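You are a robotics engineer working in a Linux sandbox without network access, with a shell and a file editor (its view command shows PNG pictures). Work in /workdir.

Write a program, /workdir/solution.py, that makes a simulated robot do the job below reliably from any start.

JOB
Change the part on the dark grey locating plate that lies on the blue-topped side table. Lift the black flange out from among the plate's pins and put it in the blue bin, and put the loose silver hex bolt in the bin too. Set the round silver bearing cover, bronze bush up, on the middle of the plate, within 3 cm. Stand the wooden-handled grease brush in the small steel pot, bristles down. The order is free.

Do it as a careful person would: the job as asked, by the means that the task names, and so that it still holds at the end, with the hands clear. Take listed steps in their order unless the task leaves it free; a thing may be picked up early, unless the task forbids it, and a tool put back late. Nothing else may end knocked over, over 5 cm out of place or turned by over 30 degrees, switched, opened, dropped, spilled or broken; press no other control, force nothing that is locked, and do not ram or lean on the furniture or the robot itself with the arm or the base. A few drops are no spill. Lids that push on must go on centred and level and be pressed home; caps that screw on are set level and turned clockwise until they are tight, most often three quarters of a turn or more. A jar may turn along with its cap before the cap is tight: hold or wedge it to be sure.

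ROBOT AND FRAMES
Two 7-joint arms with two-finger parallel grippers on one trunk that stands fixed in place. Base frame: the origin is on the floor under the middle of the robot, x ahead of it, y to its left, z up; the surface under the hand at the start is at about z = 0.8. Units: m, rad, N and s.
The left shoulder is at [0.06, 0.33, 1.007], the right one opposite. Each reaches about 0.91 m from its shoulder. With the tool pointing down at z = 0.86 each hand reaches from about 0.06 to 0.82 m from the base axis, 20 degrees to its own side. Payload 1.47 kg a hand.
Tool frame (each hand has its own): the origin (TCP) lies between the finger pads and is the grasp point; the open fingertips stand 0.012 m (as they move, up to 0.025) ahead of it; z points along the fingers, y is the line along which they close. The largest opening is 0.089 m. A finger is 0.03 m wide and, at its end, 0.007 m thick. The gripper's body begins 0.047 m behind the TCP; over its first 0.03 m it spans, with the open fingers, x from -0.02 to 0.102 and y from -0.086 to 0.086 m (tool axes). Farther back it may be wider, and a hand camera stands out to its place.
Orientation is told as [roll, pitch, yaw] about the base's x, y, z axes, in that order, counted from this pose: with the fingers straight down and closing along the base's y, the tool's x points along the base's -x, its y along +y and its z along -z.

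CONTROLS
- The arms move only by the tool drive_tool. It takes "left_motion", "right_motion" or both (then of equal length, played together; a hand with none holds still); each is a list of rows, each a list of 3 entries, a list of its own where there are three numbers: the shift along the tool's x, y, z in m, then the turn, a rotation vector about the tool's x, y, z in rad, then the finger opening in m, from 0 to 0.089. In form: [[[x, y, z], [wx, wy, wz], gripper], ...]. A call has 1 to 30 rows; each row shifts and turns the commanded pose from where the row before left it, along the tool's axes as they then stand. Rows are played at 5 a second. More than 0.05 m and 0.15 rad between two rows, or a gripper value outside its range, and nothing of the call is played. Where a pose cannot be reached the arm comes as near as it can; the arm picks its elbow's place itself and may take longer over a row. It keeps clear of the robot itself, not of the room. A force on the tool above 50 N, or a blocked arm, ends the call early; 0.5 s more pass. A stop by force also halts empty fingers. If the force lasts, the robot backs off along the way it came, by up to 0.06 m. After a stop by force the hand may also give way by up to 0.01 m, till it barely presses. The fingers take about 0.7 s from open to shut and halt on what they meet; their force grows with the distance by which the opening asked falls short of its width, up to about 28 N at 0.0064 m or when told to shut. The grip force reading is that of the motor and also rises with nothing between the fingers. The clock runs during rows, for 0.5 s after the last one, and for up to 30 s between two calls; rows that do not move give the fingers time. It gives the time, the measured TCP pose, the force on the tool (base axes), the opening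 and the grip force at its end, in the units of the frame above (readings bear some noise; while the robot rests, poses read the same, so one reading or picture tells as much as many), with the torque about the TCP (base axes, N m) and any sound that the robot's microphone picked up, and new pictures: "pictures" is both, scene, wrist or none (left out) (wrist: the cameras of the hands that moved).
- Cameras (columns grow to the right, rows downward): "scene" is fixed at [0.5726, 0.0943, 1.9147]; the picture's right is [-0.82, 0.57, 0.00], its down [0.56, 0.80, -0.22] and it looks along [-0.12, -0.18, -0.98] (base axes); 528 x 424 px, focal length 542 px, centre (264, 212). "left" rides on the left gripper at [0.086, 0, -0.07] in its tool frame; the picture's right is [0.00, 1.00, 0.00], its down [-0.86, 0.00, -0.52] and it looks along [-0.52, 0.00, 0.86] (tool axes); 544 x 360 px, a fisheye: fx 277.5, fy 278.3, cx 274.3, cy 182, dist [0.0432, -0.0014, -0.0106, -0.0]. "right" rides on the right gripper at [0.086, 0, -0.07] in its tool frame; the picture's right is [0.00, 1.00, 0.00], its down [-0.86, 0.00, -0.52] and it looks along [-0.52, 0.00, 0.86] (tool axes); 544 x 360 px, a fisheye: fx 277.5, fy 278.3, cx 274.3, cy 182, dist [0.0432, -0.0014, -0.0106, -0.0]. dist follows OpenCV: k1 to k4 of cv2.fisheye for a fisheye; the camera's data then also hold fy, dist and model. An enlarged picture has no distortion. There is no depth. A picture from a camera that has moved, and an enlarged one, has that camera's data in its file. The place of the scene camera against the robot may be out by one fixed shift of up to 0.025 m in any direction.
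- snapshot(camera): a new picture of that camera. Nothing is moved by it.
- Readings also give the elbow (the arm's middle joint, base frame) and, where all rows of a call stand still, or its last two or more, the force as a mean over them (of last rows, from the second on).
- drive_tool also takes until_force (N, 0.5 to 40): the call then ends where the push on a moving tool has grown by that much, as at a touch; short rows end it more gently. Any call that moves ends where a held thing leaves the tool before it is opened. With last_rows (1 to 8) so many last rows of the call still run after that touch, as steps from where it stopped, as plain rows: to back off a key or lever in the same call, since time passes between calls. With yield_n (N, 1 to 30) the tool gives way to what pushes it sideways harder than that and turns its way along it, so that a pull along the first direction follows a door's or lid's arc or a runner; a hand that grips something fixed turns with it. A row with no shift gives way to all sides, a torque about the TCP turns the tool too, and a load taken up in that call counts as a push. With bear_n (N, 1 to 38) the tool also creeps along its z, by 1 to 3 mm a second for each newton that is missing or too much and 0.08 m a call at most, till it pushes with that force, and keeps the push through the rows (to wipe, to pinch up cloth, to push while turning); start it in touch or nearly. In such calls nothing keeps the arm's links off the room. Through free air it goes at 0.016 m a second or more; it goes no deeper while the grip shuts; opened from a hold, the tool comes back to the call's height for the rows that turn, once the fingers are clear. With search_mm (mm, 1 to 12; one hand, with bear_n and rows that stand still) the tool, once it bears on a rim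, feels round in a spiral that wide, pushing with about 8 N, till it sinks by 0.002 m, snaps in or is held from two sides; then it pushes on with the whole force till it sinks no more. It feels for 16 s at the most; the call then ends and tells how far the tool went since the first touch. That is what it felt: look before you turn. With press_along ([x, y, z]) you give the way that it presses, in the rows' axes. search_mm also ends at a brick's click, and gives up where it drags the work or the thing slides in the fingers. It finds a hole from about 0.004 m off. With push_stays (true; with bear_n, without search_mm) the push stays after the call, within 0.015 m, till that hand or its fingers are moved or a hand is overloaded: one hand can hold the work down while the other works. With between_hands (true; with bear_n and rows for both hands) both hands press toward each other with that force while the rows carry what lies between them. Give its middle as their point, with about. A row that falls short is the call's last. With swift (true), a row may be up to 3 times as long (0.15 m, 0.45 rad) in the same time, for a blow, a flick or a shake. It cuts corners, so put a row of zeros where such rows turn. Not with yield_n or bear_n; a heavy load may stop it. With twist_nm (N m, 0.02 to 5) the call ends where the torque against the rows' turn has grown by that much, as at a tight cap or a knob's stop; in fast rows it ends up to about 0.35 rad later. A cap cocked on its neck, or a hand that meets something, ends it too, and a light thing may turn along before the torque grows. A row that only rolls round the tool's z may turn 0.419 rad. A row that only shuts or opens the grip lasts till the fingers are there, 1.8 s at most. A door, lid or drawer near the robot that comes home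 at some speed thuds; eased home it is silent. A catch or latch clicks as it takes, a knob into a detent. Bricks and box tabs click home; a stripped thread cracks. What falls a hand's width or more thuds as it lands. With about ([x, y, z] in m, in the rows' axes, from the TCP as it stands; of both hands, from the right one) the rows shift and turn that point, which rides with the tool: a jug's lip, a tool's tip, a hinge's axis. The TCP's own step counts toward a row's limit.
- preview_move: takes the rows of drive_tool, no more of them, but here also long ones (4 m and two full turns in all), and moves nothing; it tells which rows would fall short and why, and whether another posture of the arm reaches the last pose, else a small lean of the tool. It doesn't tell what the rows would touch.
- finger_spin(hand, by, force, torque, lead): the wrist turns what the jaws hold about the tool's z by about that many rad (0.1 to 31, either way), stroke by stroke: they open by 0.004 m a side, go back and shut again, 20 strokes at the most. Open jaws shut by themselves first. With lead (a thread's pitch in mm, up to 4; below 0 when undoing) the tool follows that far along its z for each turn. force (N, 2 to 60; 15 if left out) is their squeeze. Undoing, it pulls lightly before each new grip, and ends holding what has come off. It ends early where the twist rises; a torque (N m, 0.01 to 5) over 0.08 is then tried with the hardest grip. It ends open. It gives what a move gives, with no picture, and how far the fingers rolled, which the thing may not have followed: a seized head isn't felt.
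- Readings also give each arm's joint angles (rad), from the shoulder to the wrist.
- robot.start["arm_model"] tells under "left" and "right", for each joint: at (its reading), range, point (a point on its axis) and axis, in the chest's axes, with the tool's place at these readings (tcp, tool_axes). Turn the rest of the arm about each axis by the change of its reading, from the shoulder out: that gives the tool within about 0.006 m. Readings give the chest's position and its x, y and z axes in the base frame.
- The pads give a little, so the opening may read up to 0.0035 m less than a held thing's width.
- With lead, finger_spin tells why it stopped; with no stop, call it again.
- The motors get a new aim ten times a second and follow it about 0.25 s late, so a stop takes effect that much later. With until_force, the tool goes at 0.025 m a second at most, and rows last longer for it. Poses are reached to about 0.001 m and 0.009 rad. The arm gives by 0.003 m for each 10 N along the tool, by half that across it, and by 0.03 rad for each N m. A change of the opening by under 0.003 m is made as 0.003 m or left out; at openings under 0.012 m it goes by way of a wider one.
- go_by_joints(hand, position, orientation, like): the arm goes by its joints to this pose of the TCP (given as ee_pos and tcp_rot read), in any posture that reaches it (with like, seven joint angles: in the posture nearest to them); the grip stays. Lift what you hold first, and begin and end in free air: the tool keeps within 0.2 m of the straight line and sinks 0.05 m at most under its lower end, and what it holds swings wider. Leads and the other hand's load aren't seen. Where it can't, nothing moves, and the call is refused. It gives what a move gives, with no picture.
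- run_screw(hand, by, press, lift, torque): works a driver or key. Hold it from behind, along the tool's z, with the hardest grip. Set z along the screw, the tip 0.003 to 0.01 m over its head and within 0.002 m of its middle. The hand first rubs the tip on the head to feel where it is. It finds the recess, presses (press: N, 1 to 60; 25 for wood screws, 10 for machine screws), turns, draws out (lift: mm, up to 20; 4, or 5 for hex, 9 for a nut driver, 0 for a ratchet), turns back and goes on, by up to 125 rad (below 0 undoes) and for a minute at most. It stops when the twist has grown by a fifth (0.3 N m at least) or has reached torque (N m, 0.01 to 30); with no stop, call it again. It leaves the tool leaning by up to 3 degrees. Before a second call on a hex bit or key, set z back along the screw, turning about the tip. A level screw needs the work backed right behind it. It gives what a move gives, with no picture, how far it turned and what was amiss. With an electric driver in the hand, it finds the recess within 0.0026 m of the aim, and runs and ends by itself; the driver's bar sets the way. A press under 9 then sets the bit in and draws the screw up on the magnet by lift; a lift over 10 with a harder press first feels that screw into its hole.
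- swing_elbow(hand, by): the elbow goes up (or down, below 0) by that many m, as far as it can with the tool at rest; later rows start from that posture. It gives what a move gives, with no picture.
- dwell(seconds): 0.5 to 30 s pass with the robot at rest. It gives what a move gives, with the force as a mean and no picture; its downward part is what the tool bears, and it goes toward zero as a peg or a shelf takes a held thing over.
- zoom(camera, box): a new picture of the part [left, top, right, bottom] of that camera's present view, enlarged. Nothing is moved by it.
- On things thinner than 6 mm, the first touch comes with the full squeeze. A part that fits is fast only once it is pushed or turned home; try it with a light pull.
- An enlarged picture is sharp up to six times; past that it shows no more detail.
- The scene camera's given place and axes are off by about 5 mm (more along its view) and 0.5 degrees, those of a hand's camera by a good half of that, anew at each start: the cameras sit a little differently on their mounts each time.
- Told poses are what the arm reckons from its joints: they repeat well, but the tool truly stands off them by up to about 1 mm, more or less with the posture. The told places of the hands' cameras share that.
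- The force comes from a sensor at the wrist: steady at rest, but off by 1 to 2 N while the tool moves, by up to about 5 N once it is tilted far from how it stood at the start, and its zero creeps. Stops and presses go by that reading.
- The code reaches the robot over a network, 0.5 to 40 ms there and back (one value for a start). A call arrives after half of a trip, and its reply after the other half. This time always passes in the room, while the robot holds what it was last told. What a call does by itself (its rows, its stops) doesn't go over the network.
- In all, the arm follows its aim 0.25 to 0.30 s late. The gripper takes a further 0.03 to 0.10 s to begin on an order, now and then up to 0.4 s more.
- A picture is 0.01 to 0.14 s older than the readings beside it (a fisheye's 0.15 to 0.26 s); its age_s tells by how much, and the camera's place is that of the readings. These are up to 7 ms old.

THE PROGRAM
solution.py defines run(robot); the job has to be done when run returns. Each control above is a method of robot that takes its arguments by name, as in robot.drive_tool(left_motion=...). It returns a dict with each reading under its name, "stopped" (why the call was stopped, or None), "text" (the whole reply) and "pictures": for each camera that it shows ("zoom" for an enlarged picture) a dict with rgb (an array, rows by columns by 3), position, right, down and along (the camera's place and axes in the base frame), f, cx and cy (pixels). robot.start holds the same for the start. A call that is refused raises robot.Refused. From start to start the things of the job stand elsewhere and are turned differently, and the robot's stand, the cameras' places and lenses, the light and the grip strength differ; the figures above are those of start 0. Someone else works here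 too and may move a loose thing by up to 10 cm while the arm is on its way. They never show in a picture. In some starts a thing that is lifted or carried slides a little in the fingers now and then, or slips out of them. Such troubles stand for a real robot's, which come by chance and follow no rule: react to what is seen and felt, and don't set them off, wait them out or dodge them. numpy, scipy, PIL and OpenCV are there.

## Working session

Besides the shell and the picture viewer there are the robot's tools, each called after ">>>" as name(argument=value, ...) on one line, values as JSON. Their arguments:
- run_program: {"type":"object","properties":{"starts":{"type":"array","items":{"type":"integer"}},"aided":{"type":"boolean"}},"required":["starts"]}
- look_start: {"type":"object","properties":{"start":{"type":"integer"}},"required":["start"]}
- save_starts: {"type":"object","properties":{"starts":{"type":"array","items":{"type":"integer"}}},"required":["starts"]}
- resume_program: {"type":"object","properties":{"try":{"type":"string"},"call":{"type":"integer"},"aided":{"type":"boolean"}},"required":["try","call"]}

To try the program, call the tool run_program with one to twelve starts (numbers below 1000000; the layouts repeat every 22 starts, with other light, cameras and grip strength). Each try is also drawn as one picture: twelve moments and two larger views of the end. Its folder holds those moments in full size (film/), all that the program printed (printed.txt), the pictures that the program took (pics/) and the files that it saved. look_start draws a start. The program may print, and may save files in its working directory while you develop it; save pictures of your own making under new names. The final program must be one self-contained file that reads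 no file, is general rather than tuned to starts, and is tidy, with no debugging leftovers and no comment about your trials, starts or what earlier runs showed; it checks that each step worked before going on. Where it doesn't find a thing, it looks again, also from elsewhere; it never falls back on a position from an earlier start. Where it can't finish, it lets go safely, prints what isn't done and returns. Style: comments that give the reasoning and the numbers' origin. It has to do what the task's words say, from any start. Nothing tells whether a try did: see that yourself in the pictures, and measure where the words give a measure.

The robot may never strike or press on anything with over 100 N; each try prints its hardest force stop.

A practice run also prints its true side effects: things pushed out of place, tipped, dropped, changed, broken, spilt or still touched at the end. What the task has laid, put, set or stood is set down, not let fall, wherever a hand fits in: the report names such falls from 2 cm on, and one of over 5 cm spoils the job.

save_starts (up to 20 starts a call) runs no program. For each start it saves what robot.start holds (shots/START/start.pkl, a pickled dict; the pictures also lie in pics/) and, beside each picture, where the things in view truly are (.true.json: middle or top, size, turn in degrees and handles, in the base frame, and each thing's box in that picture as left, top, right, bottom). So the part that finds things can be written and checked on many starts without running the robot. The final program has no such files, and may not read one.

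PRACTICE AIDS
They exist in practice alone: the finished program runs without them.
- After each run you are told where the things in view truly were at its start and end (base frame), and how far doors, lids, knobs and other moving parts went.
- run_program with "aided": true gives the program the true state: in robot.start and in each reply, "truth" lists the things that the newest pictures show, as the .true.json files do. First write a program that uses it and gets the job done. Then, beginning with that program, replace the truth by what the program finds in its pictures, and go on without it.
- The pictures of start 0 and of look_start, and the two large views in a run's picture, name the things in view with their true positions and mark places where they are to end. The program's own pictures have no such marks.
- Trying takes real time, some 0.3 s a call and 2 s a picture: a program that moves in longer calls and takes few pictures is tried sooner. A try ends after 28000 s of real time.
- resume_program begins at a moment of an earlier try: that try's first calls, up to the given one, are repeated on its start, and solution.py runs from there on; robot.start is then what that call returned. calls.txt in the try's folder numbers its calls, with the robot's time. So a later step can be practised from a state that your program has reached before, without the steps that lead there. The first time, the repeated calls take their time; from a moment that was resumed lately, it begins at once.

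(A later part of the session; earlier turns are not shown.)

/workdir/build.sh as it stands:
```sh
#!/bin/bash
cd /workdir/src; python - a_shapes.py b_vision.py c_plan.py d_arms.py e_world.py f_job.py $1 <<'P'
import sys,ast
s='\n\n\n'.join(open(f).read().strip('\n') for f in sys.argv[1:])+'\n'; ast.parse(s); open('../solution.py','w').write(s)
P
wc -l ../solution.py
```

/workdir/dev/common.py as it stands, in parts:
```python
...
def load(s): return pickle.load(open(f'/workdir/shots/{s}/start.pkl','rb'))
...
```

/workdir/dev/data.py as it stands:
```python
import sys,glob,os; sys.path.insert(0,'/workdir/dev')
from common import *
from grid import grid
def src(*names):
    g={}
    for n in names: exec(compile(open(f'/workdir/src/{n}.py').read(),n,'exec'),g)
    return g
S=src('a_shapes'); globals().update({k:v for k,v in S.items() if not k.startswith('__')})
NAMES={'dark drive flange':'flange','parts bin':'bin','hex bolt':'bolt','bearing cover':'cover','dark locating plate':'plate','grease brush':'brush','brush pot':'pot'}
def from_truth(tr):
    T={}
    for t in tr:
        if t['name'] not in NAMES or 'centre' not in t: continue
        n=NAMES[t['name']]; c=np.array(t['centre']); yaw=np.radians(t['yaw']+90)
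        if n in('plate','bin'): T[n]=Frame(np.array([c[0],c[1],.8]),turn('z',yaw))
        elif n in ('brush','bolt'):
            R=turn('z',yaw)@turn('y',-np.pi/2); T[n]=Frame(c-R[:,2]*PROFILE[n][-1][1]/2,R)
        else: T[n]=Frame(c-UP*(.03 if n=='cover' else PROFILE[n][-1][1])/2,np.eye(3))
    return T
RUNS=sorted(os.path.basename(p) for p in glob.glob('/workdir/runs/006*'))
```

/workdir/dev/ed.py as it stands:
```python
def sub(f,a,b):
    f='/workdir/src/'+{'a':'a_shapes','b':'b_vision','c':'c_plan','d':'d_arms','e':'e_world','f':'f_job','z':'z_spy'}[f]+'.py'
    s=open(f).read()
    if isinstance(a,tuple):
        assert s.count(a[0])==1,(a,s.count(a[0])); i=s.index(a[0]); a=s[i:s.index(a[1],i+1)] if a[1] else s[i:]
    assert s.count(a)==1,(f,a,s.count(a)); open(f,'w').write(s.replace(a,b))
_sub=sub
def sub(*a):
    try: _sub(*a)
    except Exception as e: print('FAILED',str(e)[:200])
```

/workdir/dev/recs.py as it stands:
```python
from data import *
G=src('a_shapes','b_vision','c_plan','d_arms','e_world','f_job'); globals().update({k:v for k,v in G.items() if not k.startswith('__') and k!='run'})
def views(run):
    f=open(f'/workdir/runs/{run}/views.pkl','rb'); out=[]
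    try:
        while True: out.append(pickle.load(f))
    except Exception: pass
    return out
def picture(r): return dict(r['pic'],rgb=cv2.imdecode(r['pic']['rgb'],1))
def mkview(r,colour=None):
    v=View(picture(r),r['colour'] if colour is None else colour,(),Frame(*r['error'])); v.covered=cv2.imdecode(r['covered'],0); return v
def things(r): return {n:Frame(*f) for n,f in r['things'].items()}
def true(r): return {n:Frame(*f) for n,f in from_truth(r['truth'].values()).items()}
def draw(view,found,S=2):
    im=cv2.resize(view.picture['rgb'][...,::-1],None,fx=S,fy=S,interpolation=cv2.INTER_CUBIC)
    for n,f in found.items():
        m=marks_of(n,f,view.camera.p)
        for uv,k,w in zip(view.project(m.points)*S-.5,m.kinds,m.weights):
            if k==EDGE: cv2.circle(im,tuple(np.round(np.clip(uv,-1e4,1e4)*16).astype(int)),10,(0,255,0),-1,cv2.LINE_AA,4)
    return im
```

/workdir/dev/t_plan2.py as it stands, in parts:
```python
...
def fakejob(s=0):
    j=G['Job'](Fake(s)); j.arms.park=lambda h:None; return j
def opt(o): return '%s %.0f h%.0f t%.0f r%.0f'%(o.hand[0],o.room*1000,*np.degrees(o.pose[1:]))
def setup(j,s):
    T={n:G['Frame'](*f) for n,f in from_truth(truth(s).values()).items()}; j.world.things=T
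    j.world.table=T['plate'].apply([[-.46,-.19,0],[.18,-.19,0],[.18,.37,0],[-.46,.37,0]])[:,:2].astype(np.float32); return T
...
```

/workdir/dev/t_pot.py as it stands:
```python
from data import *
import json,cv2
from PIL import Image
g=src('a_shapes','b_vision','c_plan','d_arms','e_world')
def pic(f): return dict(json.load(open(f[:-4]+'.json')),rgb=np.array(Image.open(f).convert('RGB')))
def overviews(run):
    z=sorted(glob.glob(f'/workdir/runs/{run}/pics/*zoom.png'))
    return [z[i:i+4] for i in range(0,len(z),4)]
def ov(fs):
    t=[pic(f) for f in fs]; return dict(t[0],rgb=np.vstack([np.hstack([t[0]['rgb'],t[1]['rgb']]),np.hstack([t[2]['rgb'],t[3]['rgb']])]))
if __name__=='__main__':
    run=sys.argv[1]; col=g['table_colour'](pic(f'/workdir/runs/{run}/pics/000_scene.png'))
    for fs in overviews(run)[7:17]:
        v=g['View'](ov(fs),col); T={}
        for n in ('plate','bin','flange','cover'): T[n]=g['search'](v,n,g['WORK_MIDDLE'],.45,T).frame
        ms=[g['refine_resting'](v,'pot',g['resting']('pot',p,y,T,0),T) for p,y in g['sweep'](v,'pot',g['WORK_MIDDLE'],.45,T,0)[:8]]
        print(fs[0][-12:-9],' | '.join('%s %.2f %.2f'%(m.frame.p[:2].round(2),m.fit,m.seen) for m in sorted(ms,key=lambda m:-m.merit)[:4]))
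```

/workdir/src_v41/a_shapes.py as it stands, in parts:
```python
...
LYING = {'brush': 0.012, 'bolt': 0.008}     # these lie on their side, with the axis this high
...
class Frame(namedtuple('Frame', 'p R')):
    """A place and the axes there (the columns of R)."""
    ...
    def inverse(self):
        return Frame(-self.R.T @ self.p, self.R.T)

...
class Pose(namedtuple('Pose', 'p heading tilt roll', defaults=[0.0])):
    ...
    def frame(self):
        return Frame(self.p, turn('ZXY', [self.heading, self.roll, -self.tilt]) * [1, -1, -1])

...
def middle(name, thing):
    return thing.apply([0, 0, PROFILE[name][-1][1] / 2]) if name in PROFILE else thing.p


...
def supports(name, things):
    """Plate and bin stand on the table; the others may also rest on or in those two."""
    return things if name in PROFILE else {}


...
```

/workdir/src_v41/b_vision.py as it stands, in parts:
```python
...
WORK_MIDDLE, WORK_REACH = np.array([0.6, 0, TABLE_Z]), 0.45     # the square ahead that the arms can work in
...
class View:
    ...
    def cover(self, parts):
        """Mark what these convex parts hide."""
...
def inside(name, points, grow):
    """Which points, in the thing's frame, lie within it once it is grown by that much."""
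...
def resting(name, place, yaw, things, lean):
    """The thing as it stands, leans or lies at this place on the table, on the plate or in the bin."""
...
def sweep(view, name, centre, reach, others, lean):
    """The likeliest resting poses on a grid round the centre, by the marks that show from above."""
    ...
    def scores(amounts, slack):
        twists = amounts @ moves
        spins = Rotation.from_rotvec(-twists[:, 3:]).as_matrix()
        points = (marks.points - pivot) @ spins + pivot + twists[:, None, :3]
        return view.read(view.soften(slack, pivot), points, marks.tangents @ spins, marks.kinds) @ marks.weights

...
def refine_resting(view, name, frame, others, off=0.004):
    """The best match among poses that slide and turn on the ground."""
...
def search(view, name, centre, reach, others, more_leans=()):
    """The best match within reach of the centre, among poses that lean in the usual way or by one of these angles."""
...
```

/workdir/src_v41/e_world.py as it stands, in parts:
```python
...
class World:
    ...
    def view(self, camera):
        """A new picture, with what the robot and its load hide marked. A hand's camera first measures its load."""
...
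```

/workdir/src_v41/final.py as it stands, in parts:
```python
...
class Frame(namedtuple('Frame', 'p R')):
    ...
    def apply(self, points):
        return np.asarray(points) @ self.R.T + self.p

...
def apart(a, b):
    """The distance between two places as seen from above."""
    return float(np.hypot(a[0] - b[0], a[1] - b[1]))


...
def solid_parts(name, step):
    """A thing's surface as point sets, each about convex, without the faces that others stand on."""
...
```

```bash
cd /workdir/dev && cat > t_p2.py <<'E'
from recs import *
R=views('042_start208'); r=R[-1]; v=mkview(r); T={}
for n in ('plate','bin','flange','cover'): T[n]=search(v,n,WORK_MIDDLE,.45,T).frame
sw=sweep(v,'pot',WORK_MIDDLE,.45,T,0)
for i,(p,y) in enumerate(sw[:24]):
    m=refine_resting(v,'pot',resting('pot',p,y,T,0),T); print(i,p.round(3),m.frame.p.round(3),'%.2f %.2f'%(m.fit,m.seen))
m=refine_resting(v,'pot',true(r)['pot'],T); print(m.frame.p,m.fit,m.seen)
im=draw(v,dict(T,pot=m.frame),2); cv2.imwrite('/tmp/a.png',im[780:1180,1150:1650])
E
python t_p2.py
```

```text
0 [0.666 0.152 0.8  ] [0.666 0.153 0.8  ] 0.53 0.94
1 [ 0.822 -0.146  0.814] [ 0.823 -0.146  0.814] 0.54 0.93
2 [ 0.776 -0.054  0.814] [ 0.776 -0.055  0.814] 0.46 0.88
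3 [0.822 0.014 0.814] [0.823 0.015 0.814] 0.50 0.94
4 [ 0.694 -0.004  0.814] [ 0.696 -0.005  0.814] 0.45 0.96
5 [ 0.594 -0.176  0.8  ] [ 0.594 -0.175  0.8  ] 0.33 1.00
6 [ 0.574 -0.162  0.8  ] [ 0.575 -0.16   0.8  ] 0.31 1.00
7 [ 0.576 -0.152  0.8  ] [ 0.576 -0.151  0.8  ] 0.32 1.00
8 [0.676 0.076 0.814] [0.677 0.075 0.814] 0.36 0.94
9 [0.442 0.31  0.8  ] [0.442 0.311 0.8  ] 0.17 0.74
10 [ 0.598 -0.14   0.8  ] [ 0.594 -0.143  0.8  ] 0.32 1.00
11 [0.504 0.308 0.8  ] [0.505 0.311 0.8  ] 0.15 0.75
12 [0.864 0.078 0.814] [0.862 0.078 0.814] 0.23 0.94
13 [ 0.608 -0.156  0.8  ] [ 0.608 -0.157  0.8  ] 0.31 1.00
14 [0.884 0.312 0.8  ] [0.886 0.312 0.8  ] 0.17 0.94
15 [ 0.672 -0.188  0.814] [ 0.674 -0.189  0.814] 0.32 1.00
16 [ 0.436 -0.16   0.8  ] [ 0.432 -0.16   0.8  ] 0.33 0.95
17 [0.394 0.31  0.8  ] [0.398 0.311 0.8  ] 0.18 0.94
18 [ 0.864 -0.19   0.814] [ 0.864 -0.19   0.814] 0.31 0.94
19 [ 0.32  -0.124  0.8  ] [ 0.319 -0.124  0.8  ] 0.18 0.94
20 [0.898 0.312 0.8  ] [0.897 0.312 0.8  ] 0.16 0.94
21 [0.372 0.31  0.8  ] [0.372 0.31  0.8  ] 0.17 0.94
22 [ 0.322 -0.19   0.8  ] [ 0.32  -0.189  0.8  ] 0.17 0.94
23 [0.938 0.312 0.8  ] [0.943 0.311 0.8  ] 0.16 0.94
[0.66645112 0.15269981 0.8       ] 0.526633353973462 0.93749999928125
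```

```bash
cd /workdir/dev && cat > t_p3.py <<'E'
from recs import *
import json
R=views('042_start208')
for r in (R[0],R[-1]):
    v=mkview(r); print(v.picture['f'],v.camera.p.round(3),[0.0008*v.picture['f']/np.linalg.norm(np.array(p)-v.camera.p) for p in ((.666,.153,.84),(.823,-.146,.854))])
q=[]
for f in glob.glob('/workdir/runs/*/pics/000_scene.json')+glob.glob('/workdir/shots/*/pics/000_scene.json'):
    j=json.load(open(f)); q.append(round(0.0008*2*j['f']/np.linalg.norm(np.array(j['position'])-[.55,0,.82]),2))
print(np.percentile(q,[0,2,5,10,25,50,75,100]))
E
python t_p3.py; ls t_*.py | tr '\n' ' '; ls ../shots | wc -l; ls ../runs/*/views.pkl | wc -l; cat t_gl.py | head -30
```

```text
697.5 [ 0.59  -0.107  1.921] [np.float64(0.5008853902490723), np.float64(0.51077796306738)]
697.5 [ 0.611 -0.114  1.932] [np.float64(0.4956661367181989), np.float64(0.5075875641652965)]
[0.48 0.5  0.5  0.52 0.57 0.65 0.73 0.85]
t_176.py t_b2.py t_b3.py t_b4.py t_b5.py t_bend.py t_bin.py t_bin2.py t_bolt.py t_cal.py t_cal2.py t_case.py t_ears.py t_fb.py t_fb2.py t_fing.py t_fing2.py t_fing3.py t_fing4.py t_fits.py t_fits2.py t_fits3.py t_fp.py t_gl.py t_gl2.py t_gl3.py t_gl4.py t_gl5.py t_goal.py t_hand.py t_held.py t_inpot.py t_lean.py t_ln.py t_mc.py t_mc2.py t_mc3.py t_mc4.py t_mc5.py t_mc6.py t_mc7.py t_np.py t_p2.py t_p3.py t_plain.py t_plan.py t_plan2.py t_plan3.py t_pot.py t_sb.py t_sb2.py t_sb3.py t_scene.py t_slips.py t_top.py t_top2.py t_top3.py t_top4.py t_v.py t_w.py 40
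136
# old vs new bolt model: true fit, found?, best false fit on the table
from recs import *
import glob,os,time
O={}
for n in ('a_shapes','b_vision'): exec(open(f'/workdir/src_v30/{n}.py').read(),O)
def mk(g,r):
    v=g['View'](picture(r),r['colour'],(),Frame(*r['error'])); v.covered=cv2.imdecode(r['covered'],0); return v
rows=[]
for d in sorted(sum([glob.glob(f'/workdir/runs/{p}*') for p in sys.argv[2:]],[])):
    run=os.path.basename(d); last=None; k=0
    for r in views(run):
        if 'bolt' not in r['truth'] or r['load'] or r['truth']['bolt']['tilt']<45 or r['n']<15: continue
        c=np.array(r['truth']['bolt']['centre']); T=true(r); T.pop('bolt',0); plate=abs(c[2]-.821)<.002
        if r['cam']=='scene':
            if last is not None and apart(last,c)<.003: continue
            last=c
        elif apart(r['readings'][r['cam']+'_ee_pos'],c)>.06 and not plate: continue
        v=mk(G,r)
        if not v.shows(c) or unit(v.camera.p-c)[2]<STEEP or hidden_by(T,c[None],v.camera.p)[0]: continue
        if plate:
            k+=1
            if k>6: continue
        row=[run,r['n'],r['cam'][0],plate]
        for g,v in ((O,mk(O,r)),(G,v)):
            m=g['search'](v,'bolt',*((WORK_MIDDLE,WORK_REACH) if r['cam']=='scene' else (c,.14)),T)
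            row+=[m.fit,apart(middle('bolt',m.frame),c)]
            v.cover([c+ball(.035)]); f=g['search'](v,'bolt',*((WORK_MIDDLE,WORK_REACH) if r['cam']=='scene' else (c,.2)),T); row+=[f.fit*(f.seen>.3)]
        rows.append(row)
pickle.dump(rows,open(sys.argv[1],'wb'))
```

```bash
cd /workdir/dev && python - <<'E'
from ed import sub
sub('b','''    def soften(self, slack, place):
''','''    def pixel_size(self, place):
        return np.linalg.norm(place - self.camera.p) / self.picture['f']

    def soften(self, slack, place):
''')
sub('b',"slack * self.picture['f'] / np.linalg.norm(place - self.camera.p))))","slack / self.pixel_size(place))))")
sub('b','''    return Frame(pivot + twist[:3] - spin @ pivot, spin), float(scores(mean[None], 0.0008)[0])
''','''    # With less slack than a pixel, a far match would score worse than a near one that is as good.
    score = scores(mean[None], max(0.0008, view.pixel_size(pivot)))[0]
    return Frame(pivot + twist[:3] - spin @ pivot, spin), float(score)
''')
sub('b',("    # The flange's hub looks much like the pot","    if not matches:"),'''    # The flange's hub and the pins look much like the pot, and the cover's rim like the bolt, but no thing
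    # lies within another. Hub, boss and pot keep others 0.024 from their middle, less the error of two places.
    girth = 0.002 if name in LYING else 0.016
    for other, thing in supports(name, others).items():
        if other != 'bin':
            matches = [match for match in matches
                       if not inside(other, middle(name, thing.inverse() @ match.frame), girth)]
''')
E
cat > t_marg.py <<'E'
# margins between the best match and the best one elsewhere, on each start's first overview
from t_pot import *
runs={}
for d in sorted(glob.glob('/workdir/runs/*')):
    if os.path.exists(d+'/pics/009_zoom.png') and os.path.exists(d+'/pics/012_zoom.png') and os.path.exists(d+'/pics/000_scene.png') and int(os.path.basename(d)[:3])>=9: runs.setdefault(d.split('start')[1],os.path.basename(d))
for run in list(runs.values())[int(sys.argv[1])::2]:
    col=g['table_colour'](pic(f'/workdir/runs/{run}/pics/000_scene.png')); v=g['View'](ov(overviews(run)[0]),col); T={}; o=[]; table=g['table_outline'](v)
    for n in g['THINGS']:
        m=g['search'](v,n,g['WORK_MIDDLE'],.45,T)
        if n in('pot','cover','flange'):
            c=v.covered.copy(); v.cover([g['middle'](n,m.frame)+g['ball'](.045)]); f=g['search'](v,n,g['WORK_MIDDLE'],.45,T); v.covered=c; v.softened={}
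            o.append('%s %.2f %.2f'%(n,m.merit,f.merit))
        else: o.append('%s %.2f 0'%(n,m.merit))
        T[n]=m.frame
    print(run,'%.2f'%(1000*v.pixel_size(g['WORK_MIDDLE'])),*o,flush=True)
E
(timeout 560 python t_marg.py 0 > /tmp/g0.txt & timeout 560 python t_marg.py 1 > /tmp/g1.txt; wait); cat > marg.py <<'E'
import numpy as np
R=[l.split() for l in open('/tmp/g0.txt').readlines()+open('/tmp/g1.txt').readlines()]; print(len(R))
for k in range(7):
    a=np.array([[float(r[3+3*k]),float(r[4+3*k])] for r in R]); i=np.argsort(a[:,0]-a[:,1])[:4]
    print(R[0][2+3*k],'true',np.percentile(a[:,0],[0,5,50]).round(2),'false',np.percentile(a[:,1],[50,95,100]).round(2),[(R[j][0][9:],R[j][1],*a[j].tolist()) for j in i])
E
python marg.py
```

```text
132
plate true [0.5  0.52 0.6 ] false [0. 0. 0.] [('204', '1.09', 0.5, 0.0), ('59', '0.99', 0.5, 0.0), ('43', '1.11', 0.51, 0.0), ('158', '1.05', 0.51, 0.0)]
bin true [0.56 0.62 0.7 ] false [0. 0. 0.] [('155', '1.41', 0.56, 0.0), ('82', '1.35', 0.58, 0.0), ('121', '1.07', 0.58, 0.0), ('3', '1.61', 0.59, 0.0)]
flange true [0.64 0.69 0.74] false [0.26 0.33 0.34] [('164', '1.35', 0.64, 0.29), ('136', '1.39', 0.66, 0.31), ('129', '1.70', 0.71, 0.34), ('190', '1.45', 0.7, 0.33)]
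cover true [0.75 0.8  0.84] false [0.37 0.4  0.41] [('77', '1.05', 0.78, 0.38), ('165', '1.39', 0.81, 0.4), ('27', '1.62', 0.79, 0.38), ('203', '1.60', 0.8, 0.39)]
pot true [0.48 0.61 0.68] false [0.32 0.35 0.39] [('154', '1.52', 0.48, 0.35), ('22', '1.34', 0.55, 0.34), ('110', '1.21', 0.56, 0.34), ('44', '1.25', 0.55, 0.33)]
brush true [0.71 0.72 0.75] false [0. 0. 0.] [('204', '1.09', 0.71, 0.0), ('6', '1.22', 0.71, 0.0), ('3', '1.61', 0.71, 0.0), ('82', '1.35', 0.72, 0.0)]
bolt true [0.67 0.74 0.8 ] false [0. 0. 0.] [('110', '1.21', 0.67, 0.0), ('44', '1.25', 0.7, 0.0), ('148', '1.60', 0.7, 0.0), ('214', '1.61', 0.71, 0.0)]
```

```bash
cd /workdir && sed -n 19,115p runs/041_start207/calls.txt | grep -v zoom | awk '{printf "%s:%s(%d) ", $1, substr($4,1,4),$2}'; echo; ls runs/041_start207/pics | grep -v json | grep -v zoom | sed 's/.png//' | head -36 | tr '\n' ' '; python - <<'E'
import glob,json
for f in sorted(glob.glob('/workdir/runs/041_start207/pics/*t.json'))[3:30]: print(f[-14:-5],[round(x,3) for x in json.load(open(f))['position']],end='; ')
E
```

```text
19:prev(41) 20:driv(47) 21:snap(47) 22:driv(51) 23:snap(51) 24:driv(54) 25:snap(54) 26:driv(56) 27:driv(60) 28:snap(60) 29:prev(60) 30:driv(61) 31:prev(61) 32:driv(65) 33:snap(65) 34:driv(72) 35:snap(72) 36:driv(76) 37:driv(77) 38:snap(77) 39:prev(77) 40:driv(80) 41:prev(80) 42:driv(82) 43:snap(82) 44:driv(89) 45:snap(89) 46:driv(92) 47:snap(93) 48:driv(95) 49:driv(97) 50:driv(98) 51:driv(104) 52:go_b(105) 57:prev(110) 58:driv(115) 59:snap(115) 60:driv(119) 61:snap(119) 62:driv(123) 63:snap(123) 64:driv(125) 65:driv(128) 66:snap(128) 67:prev(128) 68:prev(128) 69:driv(132) 70:snap(132) 71:driv(139) 72:snap(139) 77:driv(143) 78:snap(143) 83:driv(145) 84:driv(147) 85:driv(149) 86:driv(155) 87:driv(156) 88:go_b(157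) 93:prev(165) 94:driv(171) 95:driv(172) 96:snap(172) 97:driv(177) 98:snap(177) 99:driv(181) 100:snap(181) 101:driv(183) 102:driv(186) 103:snap(186) 104:prev(186) 105:prev(186) 106:driv(190) 107:snap(190) 108:driv(197) 109:snap(197) 114:driv(201) 115:snap(201) 
000_left 000_right 000_scene 015_right 027_right 029_right 032_right 036_right 042_right 045_right 049_right 055_right 058_right 060_right 075_right 078_right 080_right 084_right 088_right 091_right 097_right 118_right 121_right 123_right 126_right 131_right 133_right 140_right 158_right 160_right 162_right 167_right 169_right 171_right 174_right 179_right 027_right [0.833, -0.106, 1.085]; 029_right [0.829, -0.102, 1.027]; 032_right [0.83, -0.102, 0.968]; 036_right [0.83, -0.103, 1.099]; 042_right [0.648, -0.108, 1.107]; 045_right [0.65, -0.108, 0.991]; 049_right [0.65, -0.107, 0.958]; 055_right [0.641, -0.092, 1.1]; 058_right [0.641, -0.091, 0.976]; 060_right [0.642, -0.088, 0.962]; 075_right [0.698, -0.083, 1.061]; 078_right [0.699, -0.084, 1.003]; 080_right [0.7, -0.085, 0.943]; 084_right [0.699, -0.085, 1.087]; 088_right [0.473, 0.244, 1.088]; 091_right [0.473, 0.245, 0.965]; 097_right [0.472, 0.244, 0.947]; 118_right [0.335, -0.045, 1.038]; 121_right [0.337, -0.044, 0.957]; 123_right [0.337, -0.044, 0.896]; 126_right [0.378, -0.051, 1.043]; 131_right [0.492, 0.178, 1.043]; 133_right [0.492, 0.177, 0.92]; 140_right [0.493, 0.178, 0.901]; 158_right [0.63, -0.257, 1.083]; 160_right [0.631, -0.257, 1.008]; 162_right [0.63, -0.257, 0.947]; 
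```

```bash
cd /workdir && ./build.sh && python dev/lint.py
```

```text
1771 ../solution.py
long []
blank runs [] trailing 0
```

>>> run_program(starts=[208,218,219,220,221,222,223,224,225,226,227,228])

```text
start 208: the program ran to its end; ended at 293 s after 178 calls; force stops 0; side effects: none; picture: runs/043_start208/film.png
truly, at the start (base frame, m): dark drive flange middle [0.78, -0.05, 0.846], turned -90.0 degrees; parts bin middle [0.504, 0.163, 0.862], turned 161.0 degrees; hex bolt middle [0.376, -0.007, 0.807], turned -90.0 degrees; bearing cover middle [0.589, -0.158, 0.815], turned 110.0 degrees; dark locating plate middle [0.78, -0.05, 0.846], turned -90.0 degrees; grease brush middle [0.36, -0.155, 0.811], turned -90.0 degrees; brush pot top [0.665, 0.155, 0.804], turned -88.0 degrees; bronze bush of cover one middle [0.589, -0.158, 0.834], slid to 0.0 (shut 0.0, open 0.014); brush pot middle [0.665, 0.155, 0.84], turned -88.0 degrees
truly, at the end (base frame, m): dark drive flange middle [0.498, 0.132, 0.836], turned -74.0 degrees; parts bin middle [0.504, 0.163, 0.862], turned 161.0 degrees; hex bolt middle [0.527, 0.228, 0.811], turned -30.0 degrees; bearing cover middle [0.783, -0.049, 0.829], turned 140.0 degrees; dark locating plate middle [0.78, -0.05, 0.846], turned -90.0 degrees; grease brush middle [0.667, 0.154, 0.886], turned 158.0 degrees; brush pot top [0.665, 0.155, 0.804], turned -88.0 degrees
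truly, parts that move: bronze bush of cover one slides from 0 (shut) to 14 (open) mm: 0 at the start, 0 to 0 on the way, 0 at the end

start 218: the program ran to its end; ended at 538 s after 287 calls; force stops 0; side effects: none; picture: runs/043_start218/film.png
truly, at the start (base frame, m): dark drive flange middle [0.78, -0.05, 0.846], turned -90.0 degrees; parts bin middle [0.459, 0.104, 0.862], turned -90.0 degrees; hex bolt middle [0.376, -0.007, 0.807], turned -90.0 degrees; bearing cover middle [0.53, -0.207, 0.815], turned -12.0 degrees; dark locating plate middle [0.78, -0.05, 0.846], turned -90.0 degrees; grease brush middle [0.36, -0.155, 0.811], turned -90.0 degrees; brush pot top [0.535, -0.048, 0.804], turned 85.0 degrees; bronze bush of cover one middle [0.53, -0.207, 0.834], slid to 0.0 (shut 0.0, open 0.014); brush pot middle [0.535, -0.048, 0.84], turned 85.0 degrees
truly, at the end (base frame, m): dark drive flange middle [0.496, 0.1, 0.836], turned -102.0 degrees; parts bin middle [0.459, 0.104, 0.862], turned -90.0 degrees; hex bolt middle [0.484, 0.0, 0.807], turned -162.0 degrees; bearing cover middle [0.782, -0.05, 0.829], turned -11.0 degrees; dark locating plate middle [0.78, -0.05, 0.846], turned -90.0 degrees; grease brush middle [0.533, -0.05, 0.886], turned 136.0 degrees; brush pot top [0.535, -0.048, 0.804], turned 85.0 degrees
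truly, parts that move: bronze bush of cover one slides from 0 (shut) to 14 (open) mm: 0 at the start, 0 to 0 on the way, 0 at the end
Setback: stopped in row 7 (left hand): the held thing left the tool
Setback: stopped in row 7 (right hand): the held thing left the tool
Setback: stopped in row 7 (right hand): the held thing left the tool
Setback: no grip on the bolt is in reach and has room
Setback: stopped in row 8 (right hand): the held thing left the tool
Setback: stopped in row 11 (right hand): the held thing left the tool
Setback: no grip on the bolt is in reach and has room
Setback: no grip on the bolt is in reach and has room
Setback: no grip on the bolt is in reach and has room
Setback: no grip on the bolt is in reach and has room
Not done: the bolt was not seen in its place (bin).

start 219: the program ran to its end; ended at 519 s after 298 calls; force stops 0; side effects: none; picture: runs/043_start219/film.png
truly, at the start (base frame, m): dark drive flange middle [0.73, -0.1, 0.846], turned -90.0 degrees; parts bin middle [0.573, 0.22, 0.862], turned -87.0 degrees; hex bolt middle [0.326, -0.057, 0.807], turned -90.0 degrees; bearing cover middle [0.516, -0.211, 0.815], turned 63.0 degrees; dark locating plate middle [0.73, -0.1, 0.846], turned -90.0 degrees; grease brush middle [0.31, -0.205, 0.811], turned -90.0 degrees; brush pot top [0.549, -0.052, 0.804], turned -73.0 degrees; bronze bush of cover one middle [0.516, -0.211, 0.834], slid to 0.0 (shut 0.0, open 0.014); brush pot middle [0.549, -0.052, 0.84], turned -73.0 degrees
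truly, at the end (base frame, m): dark drive flange middle [0.594, 0.216, 0.836], turned -95.0 degrees; parts bin middle [0.573, 0.22, 0.862], turned -87.0 degrees; hex bolt middle [0.499, 0.216, 0.811], turned 72.0 degrees; bearing cover middle [0.731, -0.102, 0.829], turned 48.0 degrees; dark locating plate middle [0.73, -0.1, 0.846], turned -90.0 degrees; grease brush middle [0.547, -0.054, 0.886], turned 130.0 degrees; brush pot top [0.549, -0.052, 0.804], turned -73.0 degrees
truly, parts that move: bronze bush of cover one slides from 0 (shut) to 14 (open) mm: 0 at the start, 0 to 0 on the way, 0 at the end
Setback: stopped in row 12 (left hand): the held thing left the tool
Setback: stopped in row 12 (left hand): the held thing left the tool
Setback: the fingers closed to 0.019 m instead of 0.010 m
Setback: stopped in row 6 (left hand): the held thing left the tool
Setback: stopped in row 6 (left hand): the held thing left the tool
Setback: stopped in row 6 (right hand): the held thing left the tool

start 220: the program ran to its end; ended at 388 s after 224 calls; force stops 0; side effects: none; picture: runs/043_start220/film.png
truly, at the start (base frame, m): dark drive flange middle [0.73, -0.05, 0.846], turned -90.0 degrees; parts bin middle [0.401, 0.117, 0.862], turned -94.0 degrees; hex bolt middle [0.326, -0.007, 0.807], turned -90.0 degrees; bearing cover middle [0.494, -0.15, 0.815], turned 99.0 degrees; dark locating plate middle [0.73, -0.05, 0.846], turned -90.0 degrees; grease brush middle [0.31, -0.155, 0.811], turned -90.0 degrees; brush pot top [0.289, -0.085, 0.804], turned 129.0 degrees; brush pot middle [0.289, -0.085, 0.84], turned 129.0 degrees; bronze bush of cover one middle [0.494, -0.15, 0.834], slid to 0.0 (shut 0.0, open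 0.014)
truly, at the end (base frame, m): dark drive flange middle [0.423, 0.111, 0.836], turned -105.0 degrees; parts bin middle [0.401, 0.117, 0.862], turned -94.0 degrees; hex bolt middle [0.333, 0.12, 0.811], turned -82.0 degrees; bearing cover middle [0.73, -0.049, 0.829], turned 87.0 degrees; dark locating plate middle [0.73, -0.05, 0.846], turned -90.0 degrees; grease brush middle [0.289, -0.088, 0.886], turned -81.0 degrees; brush pot top [0.289, -0.085, 0.804], turned 129.0 degrees
truly, parts that move: bronze bush of cover one slides from 0 (shut) to 14 (open) mm: 0 at the start, 0 to 0 on the way, 0 at the end

start 221: the program ran to its end; ended at 312 s after 188 calls; force stops 0; side effects: none; picture: runs/043_start221/film.png
truly, at the start (base frame, m): dark drive flange middle [0.78, -0.05, 0.846], turned -90.0 degrees; parts bin middle [0.511, 0.217, 0.862], turned -14.0 degrees; hex bolt middle [0.376, -0.007, 0.807], turned -90.0 degrees; bearing cover middle [0.542, -0.203, 0.815], turned 16.0 degrees; dark locating plate middle [0.78, -0.05, 0.846], turned -90.0 degrees; grease brush middle [0.36, -0.155, 0.811], turned -90.0 degrees; brush pot top [0.591, 0.014, 0.804], turned 152.0 degrees; bronze bush of cover one middle [0.542, -0.203, 0.834], slid to 0.0 (shut 0.0, open 0.014); brush pot middle [0.591, 0.014, 0.84], turned 152.0 degrees
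truly, at the end (base frame, m): dark drive flange middle [0.52, 0.254, 0.836], turned 24.0 degrees; parts bin middle [0.511, 0.217, 0.862], turned -14.0 degrees; hex bolt middle [0.496, 0.15, 0.811], turned -160.0 degrees; bearing cover middle [0.782, -0.048, 0.829], turned 16.0 degrees; dark locating plate middle [0.78, -0.05, 0.846], turned -90.0 degrees; grease brush middle [0.591, 0.017, 0.886], turned 133.0 degrees; brush pot top [0.591, 0.014, 0.804], turned 152.0 degrees
truly, parts that move: bronze bush of cover one slides from 0 (shut) to 14 (open) mm: 0 at the start, 0 to 0 on the way, 0 at the end

start 222: the program ran to its end; ended at 295 s after 175 calls; force stops 0; side effects: none; picture: runs/043_start222/film.png
truly, at the start (base frame, m): dark drive flange middle [0.78, -0.1, 0.846], turned -90.0 degrees; parts bin middle [0.481, 0.119, 0.862], turned 98.0 degrees; hex bolt middle [0.376, -0.057, 0.807], turned -90.0 degrees; bearing cover middle [0.574, -0.046, 0.815], turned 179.0 degrees; dark locating plate middle [0.78, -0.1, 0.846], turned -90.0 degrees; grease brush middle [0.36, -0.205, 0.811], turned -90.0 degrees; brush pot top [0.51, -0.135, 0.804], turned -6.0 degrees; brush pot middle [0.51, -0.135, 0.84], turned -6.0 degrees; bronze bush of cover one middle [0.574, -0.046, 0.834], slid to 0.0 (shut 0.0, open 0.014)
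truly, at the end (base frame, m): dark drive flange middle [0.45, 0.115, 0.836], turned -11.0 degrees; parts bin middle [0.481, 0.119, 0.862], turned 98.0 degrees; hex bolt middle [0.55, 0.126, 0.811], turned -82.0 degrees; bearing cover middle [0.78, -0.102, 0.829], turned 100.0 degrees; dark locating plate middle [0.78, -0.1, 0.846], turned -90.0 degrees; grease brush middle [0.511, -0.136, 0.886], turned 120.0 degrees; brush pot top [0.51, -0.135, 0.804], turned -6.0 degrees
truly, parts that move: bronze bush of cover one slides from 0 (shut) to 14 (open) mm: 0 at the start, 0 to 0 on the way, 0 at the end

start 223: the program ran to its end; ended at 289 s after 178 calls; force stops 0; side effects: none; picture: runs/043_start223/film.png
truly, at the start (base frame, m): dark drive flange middle [0.78, -0.05, 0.846], turned -90.0 degrees; parts bin middle [0.45, 0.208, 0.862], turned 153.0 degrees; hex bolt middle [0.376, -0.007, 0.807], turned -90.0 degrees; bearing cover middle [0.585, -0.181, 0.815], turned -57.0 degrees; dark locating plate middle [0.78, -0.05, 0.846], turned -90.0 degrees; grease brush middle [0.36, -0.155, 0.811], turned -90.0 degrees; brush pot top [0.541, -0.055, 0.804], turned 85.0 degrees; brush pot middle [0.541, -0.055, 0.84], turned 85.0 degrees
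truly, at the end (base frame, m): dark drive flange middle [0.433, 0.174, 0.836], turned -38.0 degrees; parts bin middle [0.45, 0.208, 0.862], turned 153.0 degrees; hex bolt middle [0.483, 0.27, 0.811], turned -42.0 degrees; bearing cover middle [0.781, -0.049, 0.829], turned -27.0 degrees; dark locating plate middle [0.78, -0.05, 0.846], turned -90.0 degrees; grease brush middle [0.543, -0.054, 0.886], turned -30.0 degrees; brush pot top [0.541, -0.055, 0.804], turned 85.0 degrees
truly, parts that move: bronze bush of cover one slides from 0 (shut) to 14 (open) mm: 0 at the start, 0 to 0 on the way, 0 at the end

start 224: the program ran to its end; ended at 298 s after 180 calls; force stops 0; side effects: none; picture: runs/043_start224/film.png
truly, at the start (base frame, m): dark drive flange middle [0.78, -0.05, 0.846], turned -90.0 degrees; parts bin middle [0.535, 0.235, 0.862], turned 107.0 degrees; hex bolt middle [0.376, -0.007, 0.807], turned -90.0 degrees; bearing cover middle [0.579, -0.149, 0.815], turned -46.0 degrees; dark locating plate middle [0.78, -0.05, 0.846], turned -90.0 degrees; grease brush middle [0.36, -0.155, 0.811], turned -90.0 degrees; brush pot top [0.577, -0.005, 0.804], turned -145.0 degrees; bronze bush of cover one middle [0.579, -0.149, 0.834], slid to 0.0 (shut 0.0, open 0.014); brush pot middle [0.577, -0.005, 0.84], turned -145.0 degrees
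truly, at the end (base frame, m): dark drive flange middle [0.506, 0.228, 0.836], turned -52.0 degrees; parts bin middle [0.535, 0.235, 0.862], turned 107.0 degrees; hex bolt middle [0.604, 0.253, 0.811], turned -93.0 degrees; bearing cover middle [0.78, -0.05, 0.829], turned -20.0 degrees; dark locating plate middle [0.78, -0.05, 0.846], turned -90.0 degrees; grease brush middle [0.576, -0.008, 0.886], turned 140.0 degrees; brush pot top [0.577, -0.005, 0.804], turned -145.0 degrees
truly, parts that move: bronze bush of cover one slides from 0 (shut) to 14 (open) mm: 0 at the start, 0 to 0 on the way, 0 at the end
Setback: the flange is not where it was
Setback: stopped in row 7 (right hand): the held thing left the tool

start 225: the program ran to its end; ended at 299 s after 175 calls; force stops 0; side effects: none; picture: runs/043_start225/film.png
truly, at the start (base frame, m): dark drive flange middle [0.73, -0.1, 0.846], turned -90.0 degrees; parts bin middle [0.37, 0.117, 0.862], turned -49.0 degrees; hex bolt middle [0.326, -0.057, 0.807], turned -90.0 degrees; bearing cover middle [0.478, -0.271, 0.815], turned 113.0 degrees; dark locating plate middle [0.73, -0.1, 0.846], turned -90.0 degrees; grease brush middle [0.31, -0.205, 0.811], turned -90.0 degrees; brush pot top [0.534, -0.132, 0.804], turned -141.0 degrees; bronze bush of cover one middle [0.478, -0.271, 0.834], slid to 0.0 (shut 0.0, open 0.014); brush pot middle [0.534, -0.132, 0.84], turned -141.0 degrees
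truly, at the end (base frame, m): dark drive flange middle [0.397, 0.146, 0.836], turned -15.0 degrees; parts bin middle [0.37, 0.117, 0.862], turned -49.0 degrees; hex bolt middle [0.318, 0.074, 0.811], turned -22.0 degrees; bearing cover middle [0.73, -0.1, 0.829], turned 124.0 degrees; dark locating plate middle [0.73, -0.1, 0.846], turned -90.0 degrees; grease brush middle [0.531, -0.132, 0.886], turned 117.0 degrees; brush pot top [0.534, -0.132, 0.804], turned -141.0 degrees
truly, parts that move: bronze bush of cover one slides from 0 (shut) to 14 (open) mm: 0 at the start, 0 to 0 on the way, 0 at the end

start 226: the program ran to its end; ended at 245 s after 150 calls; force stops 0; side effects: none; picture: runs/043_start226/film.png
truly, at the start (base frame, m): dark drive flange middle [0.73, -0.1, 0.846], turned -90.0 degrees; parts bin middle [0.473, 0.211, 0.862], turned 95.0 degrees; hex bolt middle [0.326, -0.057, 0.807], turned -90.0 degrees; bearing cover middle [0.483, -0.172, 0.815], turned -148.0 degrees; dark locating plate middle [0.73, -0.1, 0.846], turned -90.0 degrees; grease brush middle [0.31, -0.205, 0.811], turned -90.0 degrees; bronze bush of cover one middle [0.483, -0.172, 0.834], slid to 0.0 (shut 0.0, open 0.014); brush pot middle [0.508, -0.053, 0.84], turned -19.0 degrees
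truly, at the end (base frame, m): dark drive flange middle [0.44, 0.212, 0.836], turned -55.0 degrees; parts bin middle [0.473, 0.211, 0.862], turned 95.0 degrees; hex bolt middle [0.548, 0.22, 0.811], turned -82.0 degrees; bearing cover middle [0.731, -0.099, 0.829], turned -157.0 degrees; dark locating plate middle [0.73, -0.1, 0.846], turned -90.0 degrees; grease brush middle [0.506, -0.052, 0.886], turned 129.0 degrees; brush pot top [0.508, -0.053, 0.804], turned -19.0 degrees
truly, parts that move: bronze bush of cover one slides from 0 (shut) to 14 (open) mm: 0 at the start, 0 to 0 on the way, 0 at the end

start 227: the program ran to its end; ended at 248 s after 147 calls; force stops 0; side effects: none; picture: runs/043_start227/film.png
truly, at the start (base frame, m): dark drive flange middle [0.73, -0.1, 0.846], turned -90.0 degrees; parts bin middle [0.452, 0.16, 0.862], turned -34.0 degrees; hex bolt middle [0.326, -0.057, 0.807], turned -90.0 degrees; bearing cover middle [0.506, -0.226, 0.815], turned 87.0 degrees; dark locating plate middle [0.73, -0.1, 0.846], turned -90.0 degrees; grease brush middle [0.31, -0.205, 0.811], turned -90.0 degrees; brush pot top [0.464, -0.099, 0.804], turned 111.0 degrees; brush pot middle [0.464, -0.099, 0.84], turned 111.0 degrees; bronze bush of cover one middle [0.506, -0.226, 0.834], slid to 0.0 (shut 0.0, open 0.014)
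truly, at the end (base frame, m): dark drive flange middle [0.478, 0.188, 0.836], turned -95.0 degrees; parts bin middle [0.452, 0.16, 0.862], turned -34.0 degrees; hex bolt middle [0.414, 0.105, 0.811], turned -32.0 degrees; bearing cover middle [0.731, -0.1, 0.829], turned 97.0 degrees; dark locating plate middle [0.73, -0.1, 0.846], turned -90.0 degrees; grease brush middle [0.466, -0.097, 0.886], turned -43.0 degrees; brush pot top [0.464, -0.099, 0.804], turned 111.0 degrees
truly, parts that move: bronze bush of cover one slides from 0 (shut) to 14 (open) mm: 0 at the start, 0 to 0 on the way, 0 at the end

start 228: the program ran to its end; ended at 329 s after 191 calls; force stops 0; side effects: none; picture: runs/043_start228/film.png
truly, at the start (base frame, m): dark drive flange middle [0.78, -0.05, 0.846], turned -90.0 degrees; parts bin middle [0.488, 0.222, 0.862], turned 108.0 degrees; hex bolt middle [0.376, -0.007, 0.807], turned -90.0 degrees; bearing cover middle [0.572, -0.213, 0.815], turned 104.0 degrees; dark locating plate middle [0.78, -0.05, 0.846], turned -90.0 degrees; grease brush middle [0.36, -0.155, 0.811], turned -90.0 degrees; brush pot top [0.567, -0.033, 0.804], turned -143.0 degrees; brush pot middle [0.567, -0.033, 0.84], turned -143.0 degrees; bronze bush of cover one middle [0.572, -0.213, 0.834], slid to 0.0 (shut 0.0, open 0.014)
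truly, at the end (base frame, m): dark drive flange middle [0.46, 0.21, 0.836], turned -105.0 degrees; parts bin middle [0.488, 0.222, 0.862], turned 108.0 degrees; hex bolt middle [0.556, 0.246, 0.811], turned -80.0 degrees; bearing cover middle [0.782, -0.051, 0.829], turned 144.0 degrees; dark locating plate middle [0.78, -0.05, 0.846], turned -90.0 degrees; grease brush middle [0.567, -0.033, 0.886], turned -155.0 degrees; brush pot top [0.567, -0.033, 0.804], turned -143.0 degrees
truly, parts that move: bronze bush of cover one slides from 0 (shut) to 14 (open) mm: 0 at the start, 0 to 0 on the way, 0 at the end
Setback: stopped in row 11 (left hand): the held thing left the tool
```

```bash
cd /workdir && mkdir -p src_v43 && cp src/*.py src_v43/ && cp solution.py src_v43/final.py; cd dev; cat > t_mc8.py <<'E'
# bolt bounces from its start (stopping at what it meets): share with no pick, and what would help
from t_plan2 import *
g=G; j=fakejob(); t0=time.time()
def picks(f,T,H):
    for gr in g['grips']('bolt',f,T):
        o=g['rank'](j.arms.shoulders,H,g['coming_in'](gr),gr.poses,0.)
        if o: return '%s w%.0f e%.0f'%(opt(o[0]),gr.width*1000,gr.enter*1000)
def scene(s):
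    T=setup(j,s)
    if len(T)<7: T=setup(j,s+22)
    if len(T)<7: return None,None,None
    T['flange']=g['resting']('flange',T['bin'].apply([.035,0,0]),0,T,0); T['cover']=g['resting']('cover',T['plate'].p,0,T,0)
    T.pop('brush'); b0=T.pop('bolt'); return T,g['HeightMap'](T),b0
if sys.argv[1]=='c':
    C=[(20,.484,0,np.radians(-72)),(20,.484,0,np.radians(108))]+pickle.load(open('/tmp/c0.pkl','rb'))+pickle.load(open('/tmp/c1.pkl','rb')); k=int(sys.argv[2]); last=None
    for s,x,y,a in C[k::2]:
        if s!=last: T,H,b0=scene(s); last=s; T2={n:t for n,t in T.items() if n!='pot'}; H2=g['HeightMap'](T2)
        f=g['resting']('bolt',(x,y),a,T,np.pi/2); rel=T['bin'].inverse()@f; r=picks(f,T,H)
        print(s,'%.3f %.3f'%(x,y),'rel',g['middle']('bolt',rel)[:2].round(3),'%.0f'%np.degrees(g['bearing'](rel.axis)),'pot %.3f'%apart((x,y),T['pot'].p),r or ('POT' if picks(f,T2,H2) else 'NONE'),flush=True)
    sys.exit()
bad=[];n=0
for s in range(int(sys.argv[1]),22,2):
    T,H,b0=scene(s); rng=np.random.default_rng(s)
    if not T: continue
    sol=[t.apply(p*([.97,.955,1] if n_=='bin' else 1)) for n_,t in T.items() for p in solid_parts(n_,.003)]
    tree=g['cKDTree'](np.unique(np.vstack(sol)[:,:2].round(3),axis=0))
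    def free(p,a):
        P=g['resting']('bolt',p,a,{},np.pi/2).apply(np.vstack(solid_parts('bolt',.004)))
        return tree.query(P[:,:2])[0].min()>.0015 and (g['ground_at']({'plate':T['plate']},P)==.8).all() and g['depth_within'](j.world.table,p)>0.0
    for _ in range(50):
        p=g['middle']('bolt',b0); a=g['yaw_of']('bolt',b0); d=np.r_[rng.normal(0,.07,2),0]; da=rng.uniform(-np.pi,np.pi); N=60
        for k in range(N):
            if not free(p+d/N,a+da/N):
                d=-d*rng.uniform(0,.5); da=-da*rng.uniform(0,1); continue
            p=p+d/N; a+=da/N
        n+=1
        if not picks(g['resting']('bolt',p,a,T,np.pi/2),T,H): bad.append((s,p[0],p[1],a))
pickle.dump(bad,open('/tmp/c%s.pkl'%sys.argv[1],'wb')); print(len(bad),'of',n)
E
(python t_mc8.py 0 & python t_mc8.py 1; wait); cat > mc8.sh <<'E'
(python t_mc8.py c 0 > /tmp/m0.txt & python t_mc8.py c 1 > /tmp/m1.txt; wait); cat /tmp/m0.txt /tmp/m1.txt > /tmp/m.txt; echo POT $(grep -c POT /tmp/m.txt) NONE $(grep -c NONE /tmp/m.txt) of $(wc -l < /tmp/m.txt)
E
sh mc8.sh; head -22 /tmp/m.txt
```

```text
10 of 550
8 of 500
POT 7 NONE 13 of 20
20 0.484 0.000 rel [ 0.025 -0.104] -72 pot 0.070 POT
0 0.320 0.029 rel [-0.075 -0.093] 151 pot 0.118 NONE
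0 0.329 0.038 rel [-0.066 -0.084] 164 pot 0.129 NONE
16 0.433 0.020 rel [0.137 0.072] -102 pot 0.103 POT
16 0.418 0.021 rel [0.14  0.058] -128 pot 0.108 POT
1 0.407 0.123 rel [-0.117  0.078] 8 pot 0.213 NONE
5 0.299 -0.012 rel [-0.138 -0.05 ] 53 pot 0.264 NONE
9 0.490 0.003 rel [-0.136 -0.064] 137 pot 0.060 POT
11 0.436 0.109 rel [ 0.    -0.087] 169 pot 0.348 NONE
15 0.454 0.014 rel [0.157 0.05 ] 63 pot 0.054 POT
20 0.484 0.000 rel [ 0.025 -0.104] 108 pot 0.070 POT
0 0.326 0.029 rel [-0.069 -0.093] 142 pot 0.120 NONE
16 0.359 0.040 rel [ 0.139 -0.004] -57 pot 0.153 NONE
16 0.361 0.036 rel [ 0.141 -0.001] 127 pot 0.149 NONE
20 0.385 0.014 rel [-0.074 -0.09 ] 141 pot 0.163 NONE
5 0.311 -0.011 rel [-0.128 -0.059] 95 pot 0.253 NONE
9 0.477 0.007 rel [-0.139 -0.05 ] 58 pot 0.072 NONE
9 0.472 0.010 rel [-0.138 -0.044] 95 pot 0.078 POT
13 0.402 0.090 rel [0.063 0.084] 178 pot 0.137 NONE
15 0.372 0.076 rel [ 0.128 -0.048] -93 pot 0.150 NONE
```

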